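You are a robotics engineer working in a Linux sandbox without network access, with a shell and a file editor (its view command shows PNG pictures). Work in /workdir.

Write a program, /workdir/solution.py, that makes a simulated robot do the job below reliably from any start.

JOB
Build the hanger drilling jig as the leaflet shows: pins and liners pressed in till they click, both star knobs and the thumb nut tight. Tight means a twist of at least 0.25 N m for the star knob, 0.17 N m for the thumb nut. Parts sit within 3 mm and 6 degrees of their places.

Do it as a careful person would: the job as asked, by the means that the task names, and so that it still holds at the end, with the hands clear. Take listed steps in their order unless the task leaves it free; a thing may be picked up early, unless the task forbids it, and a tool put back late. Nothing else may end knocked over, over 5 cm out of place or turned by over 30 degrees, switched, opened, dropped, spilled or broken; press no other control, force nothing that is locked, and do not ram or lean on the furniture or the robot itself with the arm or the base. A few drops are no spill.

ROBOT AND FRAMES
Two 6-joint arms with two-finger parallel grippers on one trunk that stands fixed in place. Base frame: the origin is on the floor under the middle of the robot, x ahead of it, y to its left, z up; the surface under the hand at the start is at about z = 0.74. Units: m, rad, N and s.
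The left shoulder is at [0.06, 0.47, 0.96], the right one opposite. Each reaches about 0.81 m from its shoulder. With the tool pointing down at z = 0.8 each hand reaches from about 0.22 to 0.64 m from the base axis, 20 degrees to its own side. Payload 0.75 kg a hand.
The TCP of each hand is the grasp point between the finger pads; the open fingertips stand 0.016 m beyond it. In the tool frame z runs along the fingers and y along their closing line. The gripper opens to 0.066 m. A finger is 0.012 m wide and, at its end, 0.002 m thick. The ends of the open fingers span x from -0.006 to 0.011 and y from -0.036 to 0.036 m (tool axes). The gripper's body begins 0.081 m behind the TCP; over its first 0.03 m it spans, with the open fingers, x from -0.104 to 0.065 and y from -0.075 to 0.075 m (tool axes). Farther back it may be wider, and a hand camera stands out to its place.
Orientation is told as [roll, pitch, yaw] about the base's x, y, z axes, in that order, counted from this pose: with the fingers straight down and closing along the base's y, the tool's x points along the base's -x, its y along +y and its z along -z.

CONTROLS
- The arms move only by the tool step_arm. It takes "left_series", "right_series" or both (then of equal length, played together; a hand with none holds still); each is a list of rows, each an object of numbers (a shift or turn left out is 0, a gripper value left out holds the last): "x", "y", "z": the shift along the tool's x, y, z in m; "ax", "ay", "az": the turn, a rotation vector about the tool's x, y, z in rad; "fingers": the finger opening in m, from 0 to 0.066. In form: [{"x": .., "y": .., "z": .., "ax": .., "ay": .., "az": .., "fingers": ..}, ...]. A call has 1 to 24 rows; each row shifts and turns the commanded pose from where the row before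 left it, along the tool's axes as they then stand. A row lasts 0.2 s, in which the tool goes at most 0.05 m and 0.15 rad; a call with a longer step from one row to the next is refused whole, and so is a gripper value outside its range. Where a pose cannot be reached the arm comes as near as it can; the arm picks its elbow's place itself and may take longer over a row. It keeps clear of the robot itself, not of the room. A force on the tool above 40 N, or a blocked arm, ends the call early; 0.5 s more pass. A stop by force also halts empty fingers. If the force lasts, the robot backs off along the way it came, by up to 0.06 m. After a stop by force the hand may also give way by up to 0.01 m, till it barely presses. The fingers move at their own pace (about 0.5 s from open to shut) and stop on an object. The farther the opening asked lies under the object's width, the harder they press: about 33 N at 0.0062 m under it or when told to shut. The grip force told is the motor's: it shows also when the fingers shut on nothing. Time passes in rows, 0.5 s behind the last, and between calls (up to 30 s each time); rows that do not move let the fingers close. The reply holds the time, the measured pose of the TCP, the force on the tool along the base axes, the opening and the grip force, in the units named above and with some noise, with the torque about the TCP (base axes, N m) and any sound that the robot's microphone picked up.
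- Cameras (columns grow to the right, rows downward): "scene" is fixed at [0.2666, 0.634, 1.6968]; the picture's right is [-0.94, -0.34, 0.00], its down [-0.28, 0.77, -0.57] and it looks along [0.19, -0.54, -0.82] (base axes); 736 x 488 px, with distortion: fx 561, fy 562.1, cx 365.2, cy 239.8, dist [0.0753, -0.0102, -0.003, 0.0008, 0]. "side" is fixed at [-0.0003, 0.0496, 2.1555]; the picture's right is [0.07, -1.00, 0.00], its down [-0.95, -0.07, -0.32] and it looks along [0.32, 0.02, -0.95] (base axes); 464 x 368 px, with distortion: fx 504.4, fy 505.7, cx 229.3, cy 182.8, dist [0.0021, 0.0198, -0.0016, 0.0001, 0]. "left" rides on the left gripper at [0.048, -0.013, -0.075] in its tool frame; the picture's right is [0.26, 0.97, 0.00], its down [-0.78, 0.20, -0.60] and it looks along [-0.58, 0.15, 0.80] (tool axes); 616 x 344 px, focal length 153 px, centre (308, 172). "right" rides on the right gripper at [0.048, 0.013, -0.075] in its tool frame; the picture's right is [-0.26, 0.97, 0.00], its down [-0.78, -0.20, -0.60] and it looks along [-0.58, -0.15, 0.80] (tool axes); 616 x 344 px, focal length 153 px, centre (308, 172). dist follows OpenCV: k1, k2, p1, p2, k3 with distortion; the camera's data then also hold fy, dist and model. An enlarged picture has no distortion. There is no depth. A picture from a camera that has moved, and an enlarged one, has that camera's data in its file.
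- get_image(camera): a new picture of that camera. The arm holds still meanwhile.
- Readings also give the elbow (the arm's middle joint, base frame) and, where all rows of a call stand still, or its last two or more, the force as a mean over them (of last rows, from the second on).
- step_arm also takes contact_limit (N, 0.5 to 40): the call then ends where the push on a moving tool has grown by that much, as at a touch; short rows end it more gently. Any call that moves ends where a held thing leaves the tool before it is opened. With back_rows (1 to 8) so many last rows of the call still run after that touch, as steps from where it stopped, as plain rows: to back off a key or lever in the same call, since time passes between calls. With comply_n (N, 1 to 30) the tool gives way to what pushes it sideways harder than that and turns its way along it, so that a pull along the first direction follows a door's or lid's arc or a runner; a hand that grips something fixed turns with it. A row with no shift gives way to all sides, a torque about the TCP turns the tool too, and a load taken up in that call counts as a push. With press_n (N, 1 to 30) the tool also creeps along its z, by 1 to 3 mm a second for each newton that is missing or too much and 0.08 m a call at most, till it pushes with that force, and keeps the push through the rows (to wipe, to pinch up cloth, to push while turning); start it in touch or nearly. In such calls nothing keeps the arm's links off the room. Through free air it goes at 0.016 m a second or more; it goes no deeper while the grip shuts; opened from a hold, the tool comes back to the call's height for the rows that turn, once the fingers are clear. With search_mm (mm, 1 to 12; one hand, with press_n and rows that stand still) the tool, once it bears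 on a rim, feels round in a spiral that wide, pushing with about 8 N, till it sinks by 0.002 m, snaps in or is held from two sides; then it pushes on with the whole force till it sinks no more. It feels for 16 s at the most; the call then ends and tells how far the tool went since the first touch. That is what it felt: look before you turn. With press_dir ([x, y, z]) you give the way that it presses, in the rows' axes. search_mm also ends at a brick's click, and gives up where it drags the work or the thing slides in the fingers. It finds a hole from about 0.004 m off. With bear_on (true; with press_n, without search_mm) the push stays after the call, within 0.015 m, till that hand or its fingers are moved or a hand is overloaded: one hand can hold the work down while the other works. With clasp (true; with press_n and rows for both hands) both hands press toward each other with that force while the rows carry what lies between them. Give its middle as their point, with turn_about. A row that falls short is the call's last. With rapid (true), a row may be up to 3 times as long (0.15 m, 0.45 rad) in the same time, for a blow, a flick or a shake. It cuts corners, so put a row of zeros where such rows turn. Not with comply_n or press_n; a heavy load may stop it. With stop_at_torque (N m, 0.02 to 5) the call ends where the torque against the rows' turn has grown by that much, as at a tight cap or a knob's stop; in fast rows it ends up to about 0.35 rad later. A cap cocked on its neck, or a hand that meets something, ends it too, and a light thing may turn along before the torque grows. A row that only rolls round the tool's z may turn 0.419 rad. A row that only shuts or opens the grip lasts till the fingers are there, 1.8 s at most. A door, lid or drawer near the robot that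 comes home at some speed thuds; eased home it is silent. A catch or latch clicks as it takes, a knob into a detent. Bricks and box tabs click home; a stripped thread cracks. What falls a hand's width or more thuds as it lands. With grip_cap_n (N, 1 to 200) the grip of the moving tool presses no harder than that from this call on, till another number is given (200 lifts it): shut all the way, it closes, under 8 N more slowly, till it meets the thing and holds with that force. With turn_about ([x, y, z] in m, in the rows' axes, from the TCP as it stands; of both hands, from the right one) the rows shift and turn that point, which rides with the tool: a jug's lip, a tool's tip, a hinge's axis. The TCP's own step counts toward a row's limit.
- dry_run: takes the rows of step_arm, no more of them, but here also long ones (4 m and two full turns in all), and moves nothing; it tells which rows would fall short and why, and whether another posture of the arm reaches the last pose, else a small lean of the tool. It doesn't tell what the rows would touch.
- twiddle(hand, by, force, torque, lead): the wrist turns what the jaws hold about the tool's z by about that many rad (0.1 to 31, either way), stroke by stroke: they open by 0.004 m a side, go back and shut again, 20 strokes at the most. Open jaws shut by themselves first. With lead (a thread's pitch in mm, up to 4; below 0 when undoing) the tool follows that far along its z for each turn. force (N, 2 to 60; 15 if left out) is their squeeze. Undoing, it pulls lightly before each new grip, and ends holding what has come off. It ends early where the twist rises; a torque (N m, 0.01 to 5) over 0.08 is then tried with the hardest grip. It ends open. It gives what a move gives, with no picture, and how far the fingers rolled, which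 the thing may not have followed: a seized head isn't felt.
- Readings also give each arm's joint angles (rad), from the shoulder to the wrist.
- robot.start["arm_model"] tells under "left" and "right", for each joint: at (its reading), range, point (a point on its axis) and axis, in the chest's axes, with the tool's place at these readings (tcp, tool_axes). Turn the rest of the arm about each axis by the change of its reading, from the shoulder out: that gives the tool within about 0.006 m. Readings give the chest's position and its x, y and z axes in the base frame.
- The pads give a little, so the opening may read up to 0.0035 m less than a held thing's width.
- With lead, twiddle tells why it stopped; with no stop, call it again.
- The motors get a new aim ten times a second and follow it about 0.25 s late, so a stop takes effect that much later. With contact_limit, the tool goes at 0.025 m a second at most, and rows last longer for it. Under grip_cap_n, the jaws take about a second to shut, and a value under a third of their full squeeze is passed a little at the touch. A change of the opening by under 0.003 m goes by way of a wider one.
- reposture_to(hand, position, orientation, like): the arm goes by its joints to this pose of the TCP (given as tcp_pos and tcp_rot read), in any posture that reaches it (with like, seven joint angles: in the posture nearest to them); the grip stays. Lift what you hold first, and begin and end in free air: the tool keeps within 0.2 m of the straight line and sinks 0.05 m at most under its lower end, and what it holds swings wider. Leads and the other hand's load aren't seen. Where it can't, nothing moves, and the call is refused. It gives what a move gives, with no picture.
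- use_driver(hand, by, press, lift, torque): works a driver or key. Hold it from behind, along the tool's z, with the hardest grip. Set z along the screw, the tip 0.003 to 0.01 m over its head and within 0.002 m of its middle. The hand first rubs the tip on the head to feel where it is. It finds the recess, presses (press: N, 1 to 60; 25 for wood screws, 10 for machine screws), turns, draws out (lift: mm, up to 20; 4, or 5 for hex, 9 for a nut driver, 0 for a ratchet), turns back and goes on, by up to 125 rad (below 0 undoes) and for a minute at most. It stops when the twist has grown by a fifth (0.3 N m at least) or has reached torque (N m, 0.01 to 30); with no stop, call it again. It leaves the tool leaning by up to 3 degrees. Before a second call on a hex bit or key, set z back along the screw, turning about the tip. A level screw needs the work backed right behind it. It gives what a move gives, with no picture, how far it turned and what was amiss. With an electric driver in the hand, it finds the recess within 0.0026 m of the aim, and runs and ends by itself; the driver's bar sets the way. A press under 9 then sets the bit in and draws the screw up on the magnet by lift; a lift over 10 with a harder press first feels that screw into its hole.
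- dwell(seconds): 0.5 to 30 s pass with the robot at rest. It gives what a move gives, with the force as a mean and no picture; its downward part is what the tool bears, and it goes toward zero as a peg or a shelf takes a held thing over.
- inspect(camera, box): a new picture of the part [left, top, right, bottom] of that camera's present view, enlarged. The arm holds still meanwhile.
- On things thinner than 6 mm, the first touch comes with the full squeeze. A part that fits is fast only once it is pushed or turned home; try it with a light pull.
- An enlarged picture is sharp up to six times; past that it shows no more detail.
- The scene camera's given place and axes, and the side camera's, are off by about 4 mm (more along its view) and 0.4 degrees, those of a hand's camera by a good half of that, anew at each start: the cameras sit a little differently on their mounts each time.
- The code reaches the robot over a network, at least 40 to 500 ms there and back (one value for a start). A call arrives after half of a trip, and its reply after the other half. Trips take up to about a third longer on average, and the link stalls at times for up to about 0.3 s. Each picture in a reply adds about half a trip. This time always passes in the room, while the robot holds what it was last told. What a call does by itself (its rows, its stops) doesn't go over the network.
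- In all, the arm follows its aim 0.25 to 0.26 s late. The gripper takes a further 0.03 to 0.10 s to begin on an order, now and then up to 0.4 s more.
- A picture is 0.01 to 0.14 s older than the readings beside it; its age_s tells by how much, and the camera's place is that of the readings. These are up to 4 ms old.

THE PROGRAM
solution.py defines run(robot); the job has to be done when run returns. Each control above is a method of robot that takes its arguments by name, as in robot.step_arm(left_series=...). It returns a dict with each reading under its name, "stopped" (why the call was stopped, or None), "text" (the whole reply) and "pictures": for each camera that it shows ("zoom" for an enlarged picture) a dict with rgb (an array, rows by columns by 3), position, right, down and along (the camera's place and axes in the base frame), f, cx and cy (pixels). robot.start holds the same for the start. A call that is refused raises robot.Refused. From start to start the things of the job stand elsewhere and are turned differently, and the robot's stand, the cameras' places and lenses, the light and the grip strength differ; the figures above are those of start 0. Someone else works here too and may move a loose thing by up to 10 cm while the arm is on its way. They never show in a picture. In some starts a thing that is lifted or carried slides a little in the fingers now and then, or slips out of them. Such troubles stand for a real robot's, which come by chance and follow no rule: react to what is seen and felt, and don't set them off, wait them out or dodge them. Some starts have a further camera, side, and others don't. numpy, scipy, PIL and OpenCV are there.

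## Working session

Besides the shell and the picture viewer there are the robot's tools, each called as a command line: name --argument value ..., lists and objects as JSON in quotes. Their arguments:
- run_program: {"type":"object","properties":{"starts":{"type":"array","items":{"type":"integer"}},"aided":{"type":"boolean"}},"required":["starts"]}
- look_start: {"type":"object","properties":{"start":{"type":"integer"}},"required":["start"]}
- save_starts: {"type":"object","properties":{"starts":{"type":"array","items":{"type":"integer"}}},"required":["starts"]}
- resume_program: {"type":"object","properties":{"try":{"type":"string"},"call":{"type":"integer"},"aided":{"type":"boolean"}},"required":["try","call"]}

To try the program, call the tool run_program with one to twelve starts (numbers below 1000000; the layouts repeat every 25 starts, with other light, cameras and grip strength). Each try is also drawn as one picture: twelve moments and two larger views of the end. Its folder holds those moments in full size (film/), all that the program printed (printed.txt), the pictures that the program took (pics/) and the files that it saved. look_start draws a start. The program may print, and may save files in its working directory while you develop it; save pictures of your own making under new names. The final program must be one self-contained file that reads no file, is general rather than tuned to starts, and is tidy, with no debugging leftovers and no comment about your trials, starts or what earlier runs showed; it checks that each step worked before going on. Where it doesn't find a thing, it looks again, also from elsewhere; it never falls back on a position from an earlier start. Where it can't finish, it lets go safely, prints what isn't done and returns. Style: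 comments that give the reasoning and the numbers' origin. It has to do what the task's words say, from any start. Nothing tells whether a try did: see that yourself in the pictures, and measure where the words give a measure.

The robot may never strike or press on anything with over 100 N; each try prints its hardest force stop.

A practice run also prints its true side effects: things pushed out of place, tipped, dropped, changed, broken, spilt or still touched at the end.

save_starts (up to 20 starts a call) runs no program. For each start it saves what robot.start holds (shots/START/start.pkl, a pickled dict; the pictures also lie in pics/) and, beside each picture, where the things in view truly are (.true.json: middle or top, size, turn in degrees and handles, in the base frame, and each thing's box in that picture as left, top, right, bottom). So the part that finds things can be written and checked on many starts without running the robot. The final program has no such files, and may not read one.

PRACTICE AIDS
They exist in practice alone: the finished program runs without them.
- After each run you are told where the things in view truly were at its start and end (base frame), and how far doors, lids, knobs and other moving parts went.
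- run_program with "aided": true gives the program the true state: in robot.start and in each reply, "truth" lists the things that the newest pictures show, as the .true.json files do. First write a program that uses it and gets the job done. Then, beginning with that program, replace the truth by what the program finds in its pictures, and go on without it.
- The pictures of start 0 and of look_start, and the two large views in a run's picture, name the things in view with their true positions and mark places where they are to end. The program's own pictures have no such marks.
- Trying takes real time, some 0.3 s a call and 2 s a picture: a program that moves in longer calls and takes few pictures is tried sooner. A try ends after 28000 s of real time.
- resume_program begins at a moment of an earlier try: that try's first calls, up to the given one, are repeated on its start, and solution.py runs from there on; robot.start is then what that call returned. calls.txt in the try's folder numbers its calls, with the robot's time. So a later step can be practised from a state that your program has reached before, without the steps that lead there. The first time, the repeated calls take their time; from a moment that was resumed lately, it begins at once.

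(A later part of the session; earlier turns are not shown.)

```bash
cd /workdir && wc -l src/*.py dev/*.py && cat runs/026_start2/printed.txt | head -150
```

```text
    79 src/a_geom.py
   143 src/b_shapes.py
   107 src/c_parts.py
   161 src/d_vision.py
   280 src/e_arm.py
    88 src/f_room.py
    59 src/g_setup.py
   125 src/h_plan.py
   158 src/i_fit.py
   277 src/k_job.py
    44 dev/base0.py
    12 dev/build.py
    39 dev/common.py
    28 dev/dims.py
     6 dev/fake.py
    12 dev/h.py
    38 dev/head.py
    41 dev/kin.py
    14 dev/models.py
     2 dev/sub.py
    41 dev/util.py
   191 dev/vis.py
    35 dev/x1.py
    25 dev/x2.py
    24 dev/x3.py
    62 dev/x4.py
    24 dev/x5.py
     7 dev/x6.py
    41 dev/x7.py
    34 dev/x8.py
    23 dev/x9.py
  2220 total
   4.8 move stop pin left cost 6.3 True [596.8 103.8 746.2]
   7.1 pick stop pin left lean 15 q [ 0.7  0.5  1.7  0.3  0.8 -1.5] seen [-0.6 -0.3 -0.  -0.   0.  -0. ] 0.71
  11.3   gripped 14.6 32.7 off [ 0.1 -0.4 -0.8  0.1  0.1 -0. ]
  12.5   place cost 2.1
  15.3   held [-0.7 -0.2  0.3  0.6 -0.2 -0.3] 0.78 124 or [-0.8 -0.2  0.4  0.6 -0.2 -0.3] 0.78 opening 14.6
  15.3   holder [ 0.3  0.3  0.  -0.  -0.  -0. ] 0.85 272
  18.9     peck [0. 0.] from [ 0.4  0.5 13.4] [ 0.3 -0.6  5.9 -0.1 -0.2 -0. ] F [ 3.4 -2.4  7.2] M [ 2.1  2.2 -0.4] w 14.6
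  20.2    >> stopped in row 2 (left hand): the force on the tool changed by as much as was asked; the commanded pose now lies on the row's line, as far along as the tool got []
  20.2     down [ 1.2 -1.7  5.3 -0.2 -0.3  0.1] F [ 7.6 -5.6  1.6] M [-0.8 -0.1  0. ] w 14.6
  22.0    >> None ['heard: snap']
  22.0     F9 [ 1.1 -1.7 -0.4 -0.5 -0.2  0.1] F [10.5 -6.9 14.4] M [1.2 1.2 0.2]
  24.0   holder [ 0.3 -0.   0.4  0.  -0.  -0. ] 0.85 222
  24.0   CHECK [ 0.1 -0.1 -0.   1.   1.7  0. ] 0.52 157
  24.0    truth [0.591, 0.115, 0.766] 158.0 3
  24.0 move stop pin left cost 7.0 True [596.6  13.8 746.2]
  27.6 pick stop pin left lean 40 q [ 1.   0.9  1.  -0.3  0.5  0.3] seen [-1.1 -0.4 -0.3 -0.  -0.  -0. ] 0.71
  33.9   gripped 14.6 32.8 off [-0.1 -0.6 -0.  -0.3  0.   0.1]
  35.2   place cost 2.3
  38.1   held [ 0.3 -0.4 -0.6  0.5 -0.4 -0.9] 0.80 157 or [ 0.3 -0.4 -0.7  0.6 -0.4 -0.9] 0.80 opening 14.6
  38.1   holder [ 0.4  0.3  0.   0.  -0.   0. ] 0.81 61
  44.0     peck [0. 0.] from [-0.3  0.7 12.9] [ 1.7 -1.4  7.2 -0.  -0.4  0. ] F [-11.9  12.7   7. ] M [ 2.5  2.7 -0.2] w 14.6
  45.2     down [ 2.5 -2.1  5.6 -0.6 -0.6 -0.1] F [ 0.1 -0.2  9.3] M [2.  3.2 0.9] w 14.6
  46.2     F9 [ 1.9 -2.   5.1 -0.9  0.1  0.5] F [-5.3  6.1 12.8] M [-2.3 -2.7 -1.1]
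  47.2     F13 [ 1.1 -1.6  2.9 -0.6  0.5  0.7] F [ 2.2 -1.4 13.6] M [-1.7 -3.3 -1.4]
  48.2    >> None ['heard: snap']
  48.2     F16 [-1.5  0.1 -2.9 -0.2  1.5  1. ] F [ 1.3  0.7 14. ] M [-3.1 -3.3 -1. ]
  50.4   holder [ 0.3  0.8  0.2  0.2 -0.2 -0. ] 0.86 284
  50.4   CHECK [ 0.2 -0.2 -0.7 -0.6 -0.2 -0. ] 0.64 155
  50.4    truth [0.59, 0.025, 0.766] 14.0 1
  50.4 move backing strip left cost 8.8 True [526.7  58.9 746. ]
  53.3 pick backing strip left lean -10 q [0.8 0.5 1.9 0.1 0.9 0.3] seen [-0.9  0.4 -0.3  0.   0.  -0.3] 0.97
  57.3   gripped 38.7 33.1 off [ 1.4 -1.2  1.1 -0.2 -0.3  0.1]
  58.5   place cost 3.1
  63.1   held [-1.8  0.  -0.  -0.   0.3  0.2] 0.97 114 or [-1.9  0.   0.  -0.1  0.6  0.2] 0.97 opening 38.7
  63.1   holder [ 0.1  0.1 -0.1  0.1 -0.  -0. ] 0.83 552
  68.0     peck [0. 0.] from [-0.7  0.7 13.9] [ 3.1 -1.3 11.6 -0.3 -0.6 -0.4] F [-15.1  14.9   9.1] M [-0.1  1.2 -1.8] w 38.7
  68.0    truth [0.524, 0.069, 0.763] -90.0 1
  71.4     peck [-0.2 -0.5] from [ 0.7 -0.4 14.9] [ 1.6 -0.6  5.7 -0.  -0.3  0.1] F [-10.8  12.5   4.3] M [ 0.5 -0.6 -1. ] w 38.7
  72.5     down [ 2.  -0.8  5.3 -0.2 -0.4 -0. ] F [-3.5  3.3 10.9] M [ 1.3  1.6 -0.5] w 38.7
  76.3     jiggled [-2.2  0.3  0.2 -0.4  1.1  0.3] F [-12.7  12.7   3.1] M [-0.9  0.3 -0.7] w 38.7
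  78.3   holder [ 0.4  0.2 -0.   0.1 -0.1  0. ] 0.87 676
  78.3   CHECK [ 0.1  0.5  1.3 -0.1 -0.1  0.1] 0.98 176
  78.3    truth [0.52, 0.07, 0.752] -90.0 0
  78.3 move riser left cost 1.2 True [526.8 143.9 755. ]
  83.0 pick riser left lean 0 q [ 0.4  0.   2.4 -0.   0.6  1.4] seen [ 0.7  1.3 -0.5 -0.1  0.  -0. ] 0.76
  87.3   gripped 25.7 32.8 off [ 0.9 -0.6  1.5 -0.2 -0.1  0. ]
  88.5   place cost 0.0
  92.9   held [ 0.4  0.6 -0.  -0.4  0.7  0.4] 0.80 174 or [ 0.4  0.6 -0.  -0.4  0.7  0.4] 0.80 opening 25.7
  92.9   holder [ 0.2 -0.  -0.3 -0.  -0.   0. ] 0.74 222
  98.8     peck [0. 0.] from [ 1.1 -0.5 80.4] [ 0.4  0.1 69.1 -0.2 -0.2 -0.2] F [ 0.9 -0.4  1.6] M [ 1.3  0.4 -0.7] w 25.7
 102.4     down [ 1.5  0.6  1.2 -0.  -0.4 -0.1] F [ 2.8 -0.7  5.8] M [ 0.4  3.8 -0.7] w 25.7
 106.3     jiggled [ 0.3  0.7  0.7 -0.3  0.1 -0.1] F [ 4.2 -1.7 -0.1] M [-0.4  1.  -0.7] w 25.7
 108.5   holder [ 0.1  0.   0.1 -0.1  0.1  0.2] 0.74 331
 108.5   CHECK [ 0.8 -0.7 -0.1 -0.5 -0.3 -0. ] 0.87 194
 108.5    truth [0.52, 0.155, 0.779] -90.0 0
 108.5 move riser left cost 10.3 True [526.6 -26.1 755. ]
 112.2 pick riser left lean -40 q [0.4 0.6 1.8 0.3 1.4 0.3] seen [-0.1  0.5 -0.6  0.2 -0.  -0.1] 0.85
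 118.0   gripped 25.7 32.9 off [-0.2  0.6 -0.4  0.   0.  -0.1]
 119.2   place cost 4.3
 123.0   held [-0.9  0.7  0.5 -0.   0.2 -0.5] 0.86 165 or [-1.1  0.7  0.4 -0.  -0.1 -0.5] 0.86 opening 25.7
 123.0   holder [-0.5  0.7 -0.3 -0.  -0.  -0.1] 0.74 137
 129.0     peck [0. 0.] from [ 0.6  0.4 78.2] [ 3.6 -1.4 78.  -0.1 -1.3 -0.2] F [ 1.3 -3.9  5.2] M [1.8 1.9 0.5] w 25.7
 129.0    truth [0.524, -0.015, 0.858] 89.0 1
 133.9     peck [-0.5 -0.2] from [-0.6  0.3 78.2] [ 3.8 -0.  77.9  0.2 -1.5 -0. ] F [-3.   4.5  5.2] M [1.7 2.1 0.2] w 25.7
 133.9    truth [0.524, -0.014, 0.858] 89.0 1
 138.9     peck [-0.2 -1. ] from [ 0.6 -1.4 81.1] [ 4.3 -1.9 77.9  0.1 -1.6 -0.4] F [  5.9 -11.7   7.4] M [2.  1.9 0.3] w 25.7
 138.9    truth [0.524, -0.015, 0.858] 89.0 1
 143.2     peck [-0.8 -0.5] from [-1.1 -0.  79.4] [ 2.4 -0.7 78.1  0.2 -1.3 -0.5] F [-1.   0.   6.2] M [1.7 1.4 0.6] w 25.7
 144.1   held [-0.1  0.   0.1 -0.   0.  -0.1] 0.87 162 or [ 0.9  0.1  1.1  0.   0.9 -0.1] 0.89 opening 25.7
 144.1   holder [ 0.6  0.2  0.6 -0.  -0.   0.2] 0.81 142
 149.1     peck [-0.2  1.5] from [ 0.5  2.3 78.2] [ 3.9  0.9 76.9  0.1 -1.3 -0.2] F [-3.6  4.6  6.1] M [1.4 1.6 0.1] w 25.7
 154.1     peck [-1.  -1.2] from [-0.9 -0.2 79.2] [-0.9 -1.3 66.5  0.6 -0.3 -0.2] F [ 1.8 -3.7  3. ] M [1.5 2.3 1. ] w 25.7
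 157.6     down [-1.5 -0.9  3.2  0.6 -0.3 -0.2] F [-7.4  5.   6.9] M [2.3 0.4 2.1] w 25.7
 161.4     jiggled [-3.6 -0.8 -1.4 -1.   1.2  0.3] F [-7.2 15.3  2.5] M [-3.2  0.3 -2.1] w 25.7
 163.8   holder [-0.3 -0.3 -0.5 -0.2 -0.   0.1] 0.68 275
 163.8   CHECK [ 0.1  0.4  0.7  0.  -0.8  0.7] 0.89 196
 163.8    truth [0.52, -0.015, 0.779] 90.0 0
 163.8 move guide plate left cost 0.4 True [526.7  58.9 803. ]
 169.0 pick guide plate left lean 10 q [ 0.5  0.7  1.4 -0.2  0.9  1.1] seen [-0.   0.  -0.2 -0.  -0.1 -0.5] 0.75
 173.3   gripped 5.5 33.0 off [1.8 0.9 1.3 0.1 0.1 0.1]
 174.5   place cost 0.2
 177.9   held [-1.  -0.   0.4  0.2  0.3  0.5] 0.80 421 or [-1.  -0.   0.3  0.1  0.2  0.5] 0.80 opening 5.5
 177.9   holder [ 0.1 -0.2 -0.   0.  -0.  -0.1] 0.90 121
 181.5     peck [0. 0.] from [-0.1 -0.3 32.8] [ 2.  -1.6 23.5 -0.4 -0.5 -0.1] F [ 4.1 -3.8  1.5] M [ 1.8  0.4 -0.6] w 5.5
 183.4     down [ 4.2 -3.9 18.4 -1.3 -1.4 -0. ] F [-10.1   9.2  12.4] M [0.2 0.1 0.1] w 5.5
 187.2     jiggled [-0.5 -0.1  0.1 -0.1  0.5 -0.3] F [-11.6  10.5  -2.4] M [ 0.3  0.9 -0.8] w 5.5
 189.0   holder [ 0.1  0.4  0.2 -0.1  0.1 -0. ] 0.80 338
 189.0   CHECK [-0.4  0.3  1.3 -0.7 -0.5  0. ] 0.77 608
 189.0    truth [0.52, 0.071, 0.822] -90.0 0
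 189.0 move washer left cost 1.2 True [526.8 143.9 815. ]
 192.8 pick washer left lean 0 q [ 1.1  1.   0.8 -0.   1.3  1.9] seen [-1.7 -1.   0.1  0.  -0.  -0. ] 0.72
 198.6   gripped 23.7 33.3 off [-0.4  0.7 -1.1  0.   0.1 -0.1]
 199.8   place cost inf
Trying again: the washer sits badly in the fingers.
 200.9   place cost inf
Trying again: the washer sits badly in the fingers.
 202.1   place cost inf
Trying again: the washer sits badly in the fingers.
 203.2   place cost inf
Trying again: the washer sits badly in the fingers.
 204.2   place cost inf
Trying again: the washer sits badly in the fingers.
 205.4   place cost inf
Trying again: the washer sits badly in the fingers.
 206.5   place cost inf
Trying again: the washer sits badly in the fingers.
 207.7   place cost inf
Trying again: the washer sits badly in the fingers.
 208.8   place cost inf
Trying again: the washer sits badly in the fingers.
 209.9   place cost inf
Trying again: the washer sits badly in the fingers.
 211.1   place cost inf
Trying again: the washer sits badly in the fingers.
 211.1 real seconds 393
Traceback (most recent call last):
  File "solution.py", line 1530, in run
    fast_set_up(job, 2); aided_parts(job); job.build()
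                                           ~~~~~~~~~^^
  File "solution.py", line 1469, in build
    raise Stuck(f'too many tries with the {step[0].kind.name}')
<run_path>.Stuck: too many tries with the washer
```

```bash
cd /workdir && cat src/a_geom.py src/b_shapes.py src/c_parts.py
```

```text
"""Builds the hanger drilling jig.

The arms read their own pose some millimetres and degrees wrong, so each first calibrates itself
against the jig's base with its hand camera. Every thing is a small solid model whose outline is
fitted to the edges in a picture. That finds the parts, tells how a part sits in the fingers and
checks that it has come to its place. Poses are 4 x 4 matrices, in metres; sizes are given in mm.
"""
import functools
import itertools
import pickle, time  #DBG

import cv2
import numpy as np
from numpy.linalg import inv, norm
from scipy.ndimage import binary_erosion, gaussian_filter
from scipy.optimize import least_squares
from scipy.spatial import ConvexHull
from scipy.spatial.transform import Rotation

MM = 1e-3
DEG = np.pi / 180
TABLE = 0.74
X, Y, Z = 0, 1, 2


# ---------------------------------------------------------------- poses

def pose(place=(0, 0, 0), axes=np.eye(3)):
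    T = np.eye(4)
    T[:3, :3], T[:3, 3] = axes, place
    return T


def shift(x=0, y=0, z=0):
    return pose((x, y, z))


def turn(axis, angle):
    """The turn about a coordinate axis; an array of angles gives an array of poses."""
    T = np.zeros(np.shape(angle) + (4, 4)) + np.eye(4)
    i, j = (axis + 1) % 3, (axis + 2) % 3
    T[..., i, i] = T[..., j, j] = np.cos(angle)
    T[..., j, i] = np.sin(angle)
    T[..., i, j] = -np.sin(angle)
    return T


def apply(T, points):
    return points @ np.swapaxes(T[..., :3, :3], -1, -2) + (T[:3, 3] if T.ndim == 2 else T[..., None, :3, 3])


def nudge(T, step):
    """T shifted by step[:3] and turned about its own origin by step[3:], along the outer axes."""
    return pose(T[:3, 3] + step[:3], cv2.Rodrigues(np.asarray(step[3:], float))[0] @ T[:3, :3])


def gap(A, B):
    """The step that nudges B to A."""
    return np.r_[A[:3, 3] - B[:3, 3], Rotation.from_matrix(A[:3, :3] @ B[:3, :3].T).as_rotvec()]


def spread(*mm_and_degrees):
    return np.array(mm_and_degrees) * [MM, MM, MM, DEG, DEG, DEG]


def wrap(angle, period=2 * np.pi):
    return (angle + period / 2) % period - period / 2


def grid(*axes):
    return np.stack(np.meshgrid(*axes, indexing='ij'), -1)


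DOWN = turn(Y, np.pi)


def leaning(yaw, lean):
    """The tool's axes with level jaws and the fingers leaning from straight down towards yaw."""
    return turn(Z, yaw) @ turn(Y, -lean) @ DOWN


# ---------------------------------------------------------------- solid models

class Box:
    def __init__(self, length, width, bottom, top, x=0, y=0):
        self.middle = np.array([x, y, (bottom + top) / 2]) * MM
        self.half = np.array([length, width, top - bottom]) * MM / 2

    def depth(self, points):
        """About how deep the points lie inside; negative outside."""
        d = self.half - np.abs(points - self.middle)
        return np.minimum(np.minimum(d[..., 0], d[..., 1]), d[..., 2])

    def creases(self):
        """For each edge: points on it, its direction and two directions across it."""
        for k in range(3):
            along, a, b = np.roll(np.eye(3), -k, 0)
            n = int(self.half[k] / MM + 1.3)
            line = np.outer((np.arange(n) + 0.5) / n * 2 - 1, along)
            for i, j in itertools.product((-1, 1), repeat=2):
                yield np.broadcast_arrays(self.middle + (line + i * a + j * b) * self.half, along, a, b)

    def limbs(self, eye):
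        return []


class Rod:
    """An upright cylinder with chamfers below and above; lobes make it a star of five."""

    def __init__(self, diameter, bottom, top, chamfers=(0, 0), x=0, y=0, lobes=0):
        r, (low, high) = diameter / 2, chamfers
        profile = [(r - low, bottom)] * (low > 0) + [(r, bottom + low), (r, top - high)]
        self.r, self.z = np.array(profile + [(r - high, top)] * (high > 0)).T * MM
        self.foot, self.lobes = np.array([x, y, 0]) * MM, lobes * MM

    def depth(self, points):
        x, y, z = np.moveaxis(points - self.foot, -1, 0)
        r = np.interp(z, self.z, self.r)
        if self.lobes:
            r = r + self.lobes * np.cos(5 * np.arctan2(y, x))
        return np.minimum(r - np.hypot(x, y), np.minimum(z - self.z[0], self.z[-1] - z))

    def creases(self):
        n = 12 * int(self.r.max() / MM / 3 + 1.6)
        a = np.arange(n)[:, None] * 2 * np.pi / n
        out, round_ = np.c_[np.cos(a), np.sin(a), 0 * a], np.c_[-np.sin(a), np.cos(a), 0 * a]
        for r, z in zip(self.r, self.z):
            r = r + self.lobes * np.cos(5 * a)
            along = round_ * r - out * 5 * self.lobes * np.sin(5 * a)
            yield np.broadcast_arrays(self.foot + out * r + [0, 0, z], along, out, np.eye(3)[Z])

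    def limbs(self, eye):
        """Points on the two upright lines where the wall turns away from the eye."""
        x, y, _ = eye - self.foot
        r = self.r.max()
        if self.lobes or np.hypot(x, y) <= r:
            return []
        low, high = self.z[self.r == r]
        n = int((high - low) / MM / 1.5 + 0.8)
        heights = np.outer(low + (high - low) * (np.arange(n) + 0.5) / n, [0, 0, 1])
        angles = np.arctan2(y, x) + np.arccos(r / np.hypot(x, y)) * np.array([-1, 1])
        return [self.foot + heights + [r * np.cos(a), r * np.sin(a), 0] for a in angles]


class Shape:
    """Bodies, less cuts, plus posts that stand in the cuts."""

    def __init__(self, bodies, cuts=(), posts=()):
        self.bodies, self.cuts, self.posts = bodies, cuts, posts
        creases = [c for b in (*bodies, *cuts, *posts) for c in b.creases()]
        points, along, a, b = map(np.vstack, zip(*creases))
        # A crease is real where the solid fills neither none, half nor all of a ring round it.
        ring = (np.arange(8) + 0.5) * np.pi / 4
        inside = sum(self.depth(points + 0.3 * MM * (np.cos(t) * a + np.sin(t) * b)) > 0 for t in ring)
        self.points, self.along = points[inside % 4 > 0], along[inside % 4 > 0]
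        self.low, self.high = self.points.min(0), self.points.max(0)
        self.all_points = points  #DBG

    def depth(self, points):
        d = np.max([b.depth(points) for b in self.bodies], 0)
        for b in self.cuts:
            d = np.minimum(d, -b.depth(points))
        for b in self.posts:
            d = np.maximum(d, b.depth(points))
        return d

    def edges(self, eye):
        points = np.vstack([self.points] + [p for b in (*self.bodies, *self.posts) for p in b.limbs(eye)])
        return points, np.vstack([self.along, np.tile([0, 0, 1], (len(points) - len(self.points), 1))])

    def hides(self, points, eye):
        """Which points lie behind the shape; each ray is sampled within the bounding box."""
        rays = eye - points + 1e-9
        a, b = (self.low - points) / rays, (self.high - points) / rays
        near, far = np.minimum(a, b).max(1).clip(0), np.maximum(a, b).min(1).clip(None, 1)
        hidden = far > near
        if hidden.any():
            t = near[hidden, None] + (far - near)[hidden, None] * np.linspace(0.1, 1, 24) ** 2
            samples = points[hidden, None] + t[..., None] * rays[hidden, None]
            hidden[hidden] = (self.depth(samples) > 0.12 * MM).any(1)
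        return hidden


class Group:
    """Shapes with their poses, taken as one rigid thing."""

    def __init__(self, members):
        self.members = members

    def edges(self, eye):
        found = [(s.edges(apply(inv(T), eye)), T) for s, T in self.members]
        return (np.vstack([apply(T, points) for (points, _), T in found]),
                np.vstack([along @ T[:3, :3].T for (_, along), T in found]))

    def hides(self, points, eye):
        hidden = np.zeros(len(points), bool)
        for shape, T in self.members:
            back = inv(T)
            hidden[~hidden] = shape.hides(apply(back, points[~hidden]), apply(back, eye))
        return hidden


class Convex:
    def __init__(self, corners):
        self.planes = ConvexHull(corners).equations

    def hides(self, points, eye):
        a = points @ self.planes[:, :3].T + self.planes[:, 3]
        b = self.planes[:, :3] @ eye + self.planes[:, 3]
        t = a / (a - b + 1e-12)
        return np.where(b < a, t, 0).max(1).clip(0) < np.where(b > a, t, 1).min(1).clip(None, 1)


def finger_shapes(opening):
    """The fingers in the tool's frame, a little too large, as what blocks the hand camera's view."""
    sections = [(-2.5, 12.5, -1.5, 4.5, 17), (-22, 23, 3, 28, -38), (-29, 31, 4, 30, -52), (-29, 31, 4, 30, -70)]
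    shapes = []
    for side in (-1, 1):
        rings = [np.array([(x, side * (opening / 2 / MM + y), z) for x in (x0, x1) for y in (y0, y1)]) * MM
                 for x0, x1, y0, y1, z in sections]
        shapes += [(Convex(np.vstack(piece)), np.eye(4)) for piece in (rings[:2], rings[1:])]
    return Group(shapes)


# ---------------------------------------------------------------- the kit, as measured in close-up pictures

def skin(shape, step=1.5 * MM):
    """Points all over a shape's surface."""
    points = grid(*(np.linspace(a + 1e-4, b - 1e-4, int((b - a) / step) + 2) for a, b in zip(shape.low, shape.high)))
    inside = shape.depth(points) > 0
    return points[inside & ~binary_erosion(inside)]


class Kind:
    """A sort of part, upright, with its origin under its middle.

    ways: in how many turns about its axis it looks the same (0: it is round).
    grips: where the pads may take it, best first: (height, width, turns of the closing line from y).
    rests: how else it can lie on a table, as turns (axis, degrees).
    reversible: it looks the same upside down.
    weight: in N, for the sag of the arm; the heavy ones are reckoned as aluminium.
    """

    def __init__(self, name, colour, shape, ways=0, grips=(), rests=(), reversible=False, weight=0.4):
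        self.name, self.colour, self.shape, self.ways, self.grips = name, colour, shape, ways, grips
        self.skin, self.weight = skin(shape), weight
        self.middle = np.array([0, 0, shape.high[2] / 2])
        self.radius = norm(shape.points - self.middle, axis=1).max()
        rests = [turn(axis, angle * DEG) @ shift(*-self.middle) for axis, angle in [(X, 0), *rests]]
        self.rests = [shift(z=-apply(T, shape.points)[:, 2].min()) @ T for T in rests]
        self.spins = turn(Z, np.arange(ways or 24) * 2 * np.pi / (ways or 24))
        flipped = self.spins @ shift(*2 * self.middle) @ turn(X, np.pi)
        self.twins = np.vstack([self.spins, flipped]) if reversible else self.spins


BOTH = (-1, 1)
BASE = Kind('base', 'steel', Shape(
    [Box(170, 230, 0.5, 17.6)] + [Rod(8, 17, 18.5, x=i * 73, y=j * 103) for i in BOTH for j in BOTH],
    [Box(131.5, 41.3, 6, 17.6), Box(34, 74, 6, 17.6)] + [Box(61.6, 27.6, 15, 17.6, y=j * 85) for j in BOTH]
    + [Rod(10, 3, 17.6, x=70, y=j * 45) for j in BOTH],
    [Rod(9.8, 10, 92.5, (0, 1), y=j * 85) for j in BOTH]))
RACK = Kind('rack', 'wood', Shape(
    [Box(160, 102, 0, 28)], [Rod(d, 8, 28, x=x, y=j * 30) for x, d in ((-58, 21), (0, 14.5), (58, 10)) for j in BOTH]), 1)

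ACROSS = [np.eye(4)]
ENDWISE = [turn(X, k * np.pi / 2) for k in BOTH]
PIN = Kind('stop pin', 'steel', Shape([Rod(10, 0, 11.5, (1, 0)), Rod(16, 11.5, 40, (0.6, 1.5))]),
           0, [(29, 16, ACROSS), (22, 16, ACROSS)], [(Y, 90), (Y, 180)])
STRIP = Kind('backing strip', 'wood', Shape([Box(130, 39.8, 0.4, 11.6)]),
             2, [(7, 40, ACROSS), (8.5, 40, ACROSS), (6, 12, ENDWISE)], [(X, 90)], True)
RISER = Kind('riser', 'blue', Shape([Box(60, 26, 0, 47.8)], [Rod(11.6, 0, 47.8)]),
             2, [(35, 26, ACROSS), (24, 26, ACROSS), (24, 48, ENDWISE)], [(X, 90), (Y, 90)], True, 1.9)
# The plate hangs level from its own stud, which the jaws can take from any side.
PLATE = Kind('guide plate', 'red', Shape(
    [Box(50, 200, 0.3, 11.6), Box(140, 50, 0.3, 11.6)],
    [Box(41.3, 21.2, 9, 11.6)] + [Rod(11, 0.3, 11.6, y=j * 85) for j in BOTH] + [Rod(20, 0.3, 11.6, x=j * 45) for j in BOTH],
    [Rod(5.4, 9, 35.8, (0, 0.6))]), 2, [(22, 6, turn(Z, np.arange(0, 180, 15) * DEG))], weight=4.3)
WASHER = Kind('washer', 'steel', Shape([Rod(25, 0, 8, (0.7, 0.7))], [Rod(10.8, 0, 8)]),
              0, [(6.5, 25, ACROSS), (8.3, 25, ACROSS), (4, 25, ACROSS)], [(Y, 90)], True)
# A star knob is held between a lobe and the hollow opposite.
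KNOB = Kind('star knob', 'black', Shape([Rod(21.8, 0, 15.7), Rod(38.3, 15.7, 28, (0, 3.3), lobes=1.85)]),
            5, [(20.5, 38.5, [shift(1.8 * MM) @ turn(Z, k * np.pi / 2) for k in BOTH])], [(Y, 90), (Y, 180)])
LINER = Kind('liner', 'brass', Shape([Rod(19.9, 0, 12.2, (0.8, 0)), Rod(26, 12.2, 19.7, (0, 0.7))], [Rod(14.3, 0, 19.7)]),
             0, [(18.5, 26, ACROSS), (20.3, 26, ACROSS), (16, 26, ACROSS)], [(Y, 90), (Y, 76), (Y, 180)])
BUSHING = Kind('bushing', 'steel', Shape(
    [Rod(14.1, 0, 19.3, (0.8, 0)), Rod(32, 19.3, 23, (0, 0.7)), Rod(23.8, 23, 37, (0, 0.7))], [Rod(9, 0, 37)]),
    0, [(31.5, 24, ACROSS), (21, 32, ACROSS)], [(Y, 106), (Y, 180)])
KEEPER = Kind('keeper bar', 'yellow', Shape([Box(39.7, 20, 0, 16.1), Box(64, 20, 16.1, 20.9)], [Rod(7.1, 0, 20.9)]),
              2, [(13, 20, ACROSS), (10.5, 21, ENDWISE)], [(X, 90), (Y, 180)])
NUT = Kind('thumb nut', 'brass', Shape([Rod(18.5, 0, 8), Rod(25, 8, 17.8, (0, 0.7))], [Rod(6.4, 0, 17.8)]),
           0, [(13, 25, ACROSS)], [(Y, 90), (Y, 180)])
KINDS = [PIN, STRIP, RISER, PLATE, WASHER, KNOB, LINER, BUSHING, KEEPER, NUT]


class Place:
    """Where a part belongs on its holder. It goes the last depth (mm) down a hole or a stud."""

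    def __init__(self, kind, holder, x, y, z, depth):
        self.kind, self.holder, self.T, self.depth = kind, holder, shift(x * MM, y * MM, z * MM), depth * MM


# The leaflet's steps in their order. The base's studs end 92.5 mm over the table, the risers at
# 63 mm and the plate at 75 mm; the plate's own stud ends 35.8 mm over its underside.
STEPS = [[Place(PIN, BASE, 70, j * 45, 6.2, 11.5) for j in BOTH],
         [Place(STRIP, BASE, 0, 0, 6, 11.5)],
         [Place(RISER, BASE, 0, j * 85, 15, 77.5) for j in BOTH],
         [Place(PLATE, BASE, 0, 0, 63, 29.5)],
         [Place(WASHER, BASE, 0, j * 85, 75, 17.5) for j in BOTH],
         [Place(KNOB, BASE, 0, j * 85, 83, 9.5) for j in BOTH],
         [Place(LINER, PLATE, j * 45, 0, -0.4, 12.2) for j in BOTH],
         [Place(BUSHING, PLATE, j * 45, 0, 0, 19.3) for j in BOTH],
         [Place(KEEPER, PLATE, 0, 0, 9, 26.8)],
         [Place(NUT, PLATE, 0, 0, 29.9, 5.9)]]
PRESSED, POCKETED = (PIN, LINER), (STRIP, RISER, KEEPER)
# The threads are M10 and M6: the pitch, and the twist (N m) that the job calls tight.
SCREWED = {KNOB: (1.5 * MM, 0.25), NUT: (1 * MM, 0.17)}


class Part:
    def __init__(self, kind, T):
        self.kind, self.T, self.place, self.lost, self.mishaps = kind, T, None, False, 0

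    @property
    def middle(self):
        return apply(self.T, self.kind.middle)

    @property
    def skin(self):
        return apply(self.T, self.kind.skin)
```

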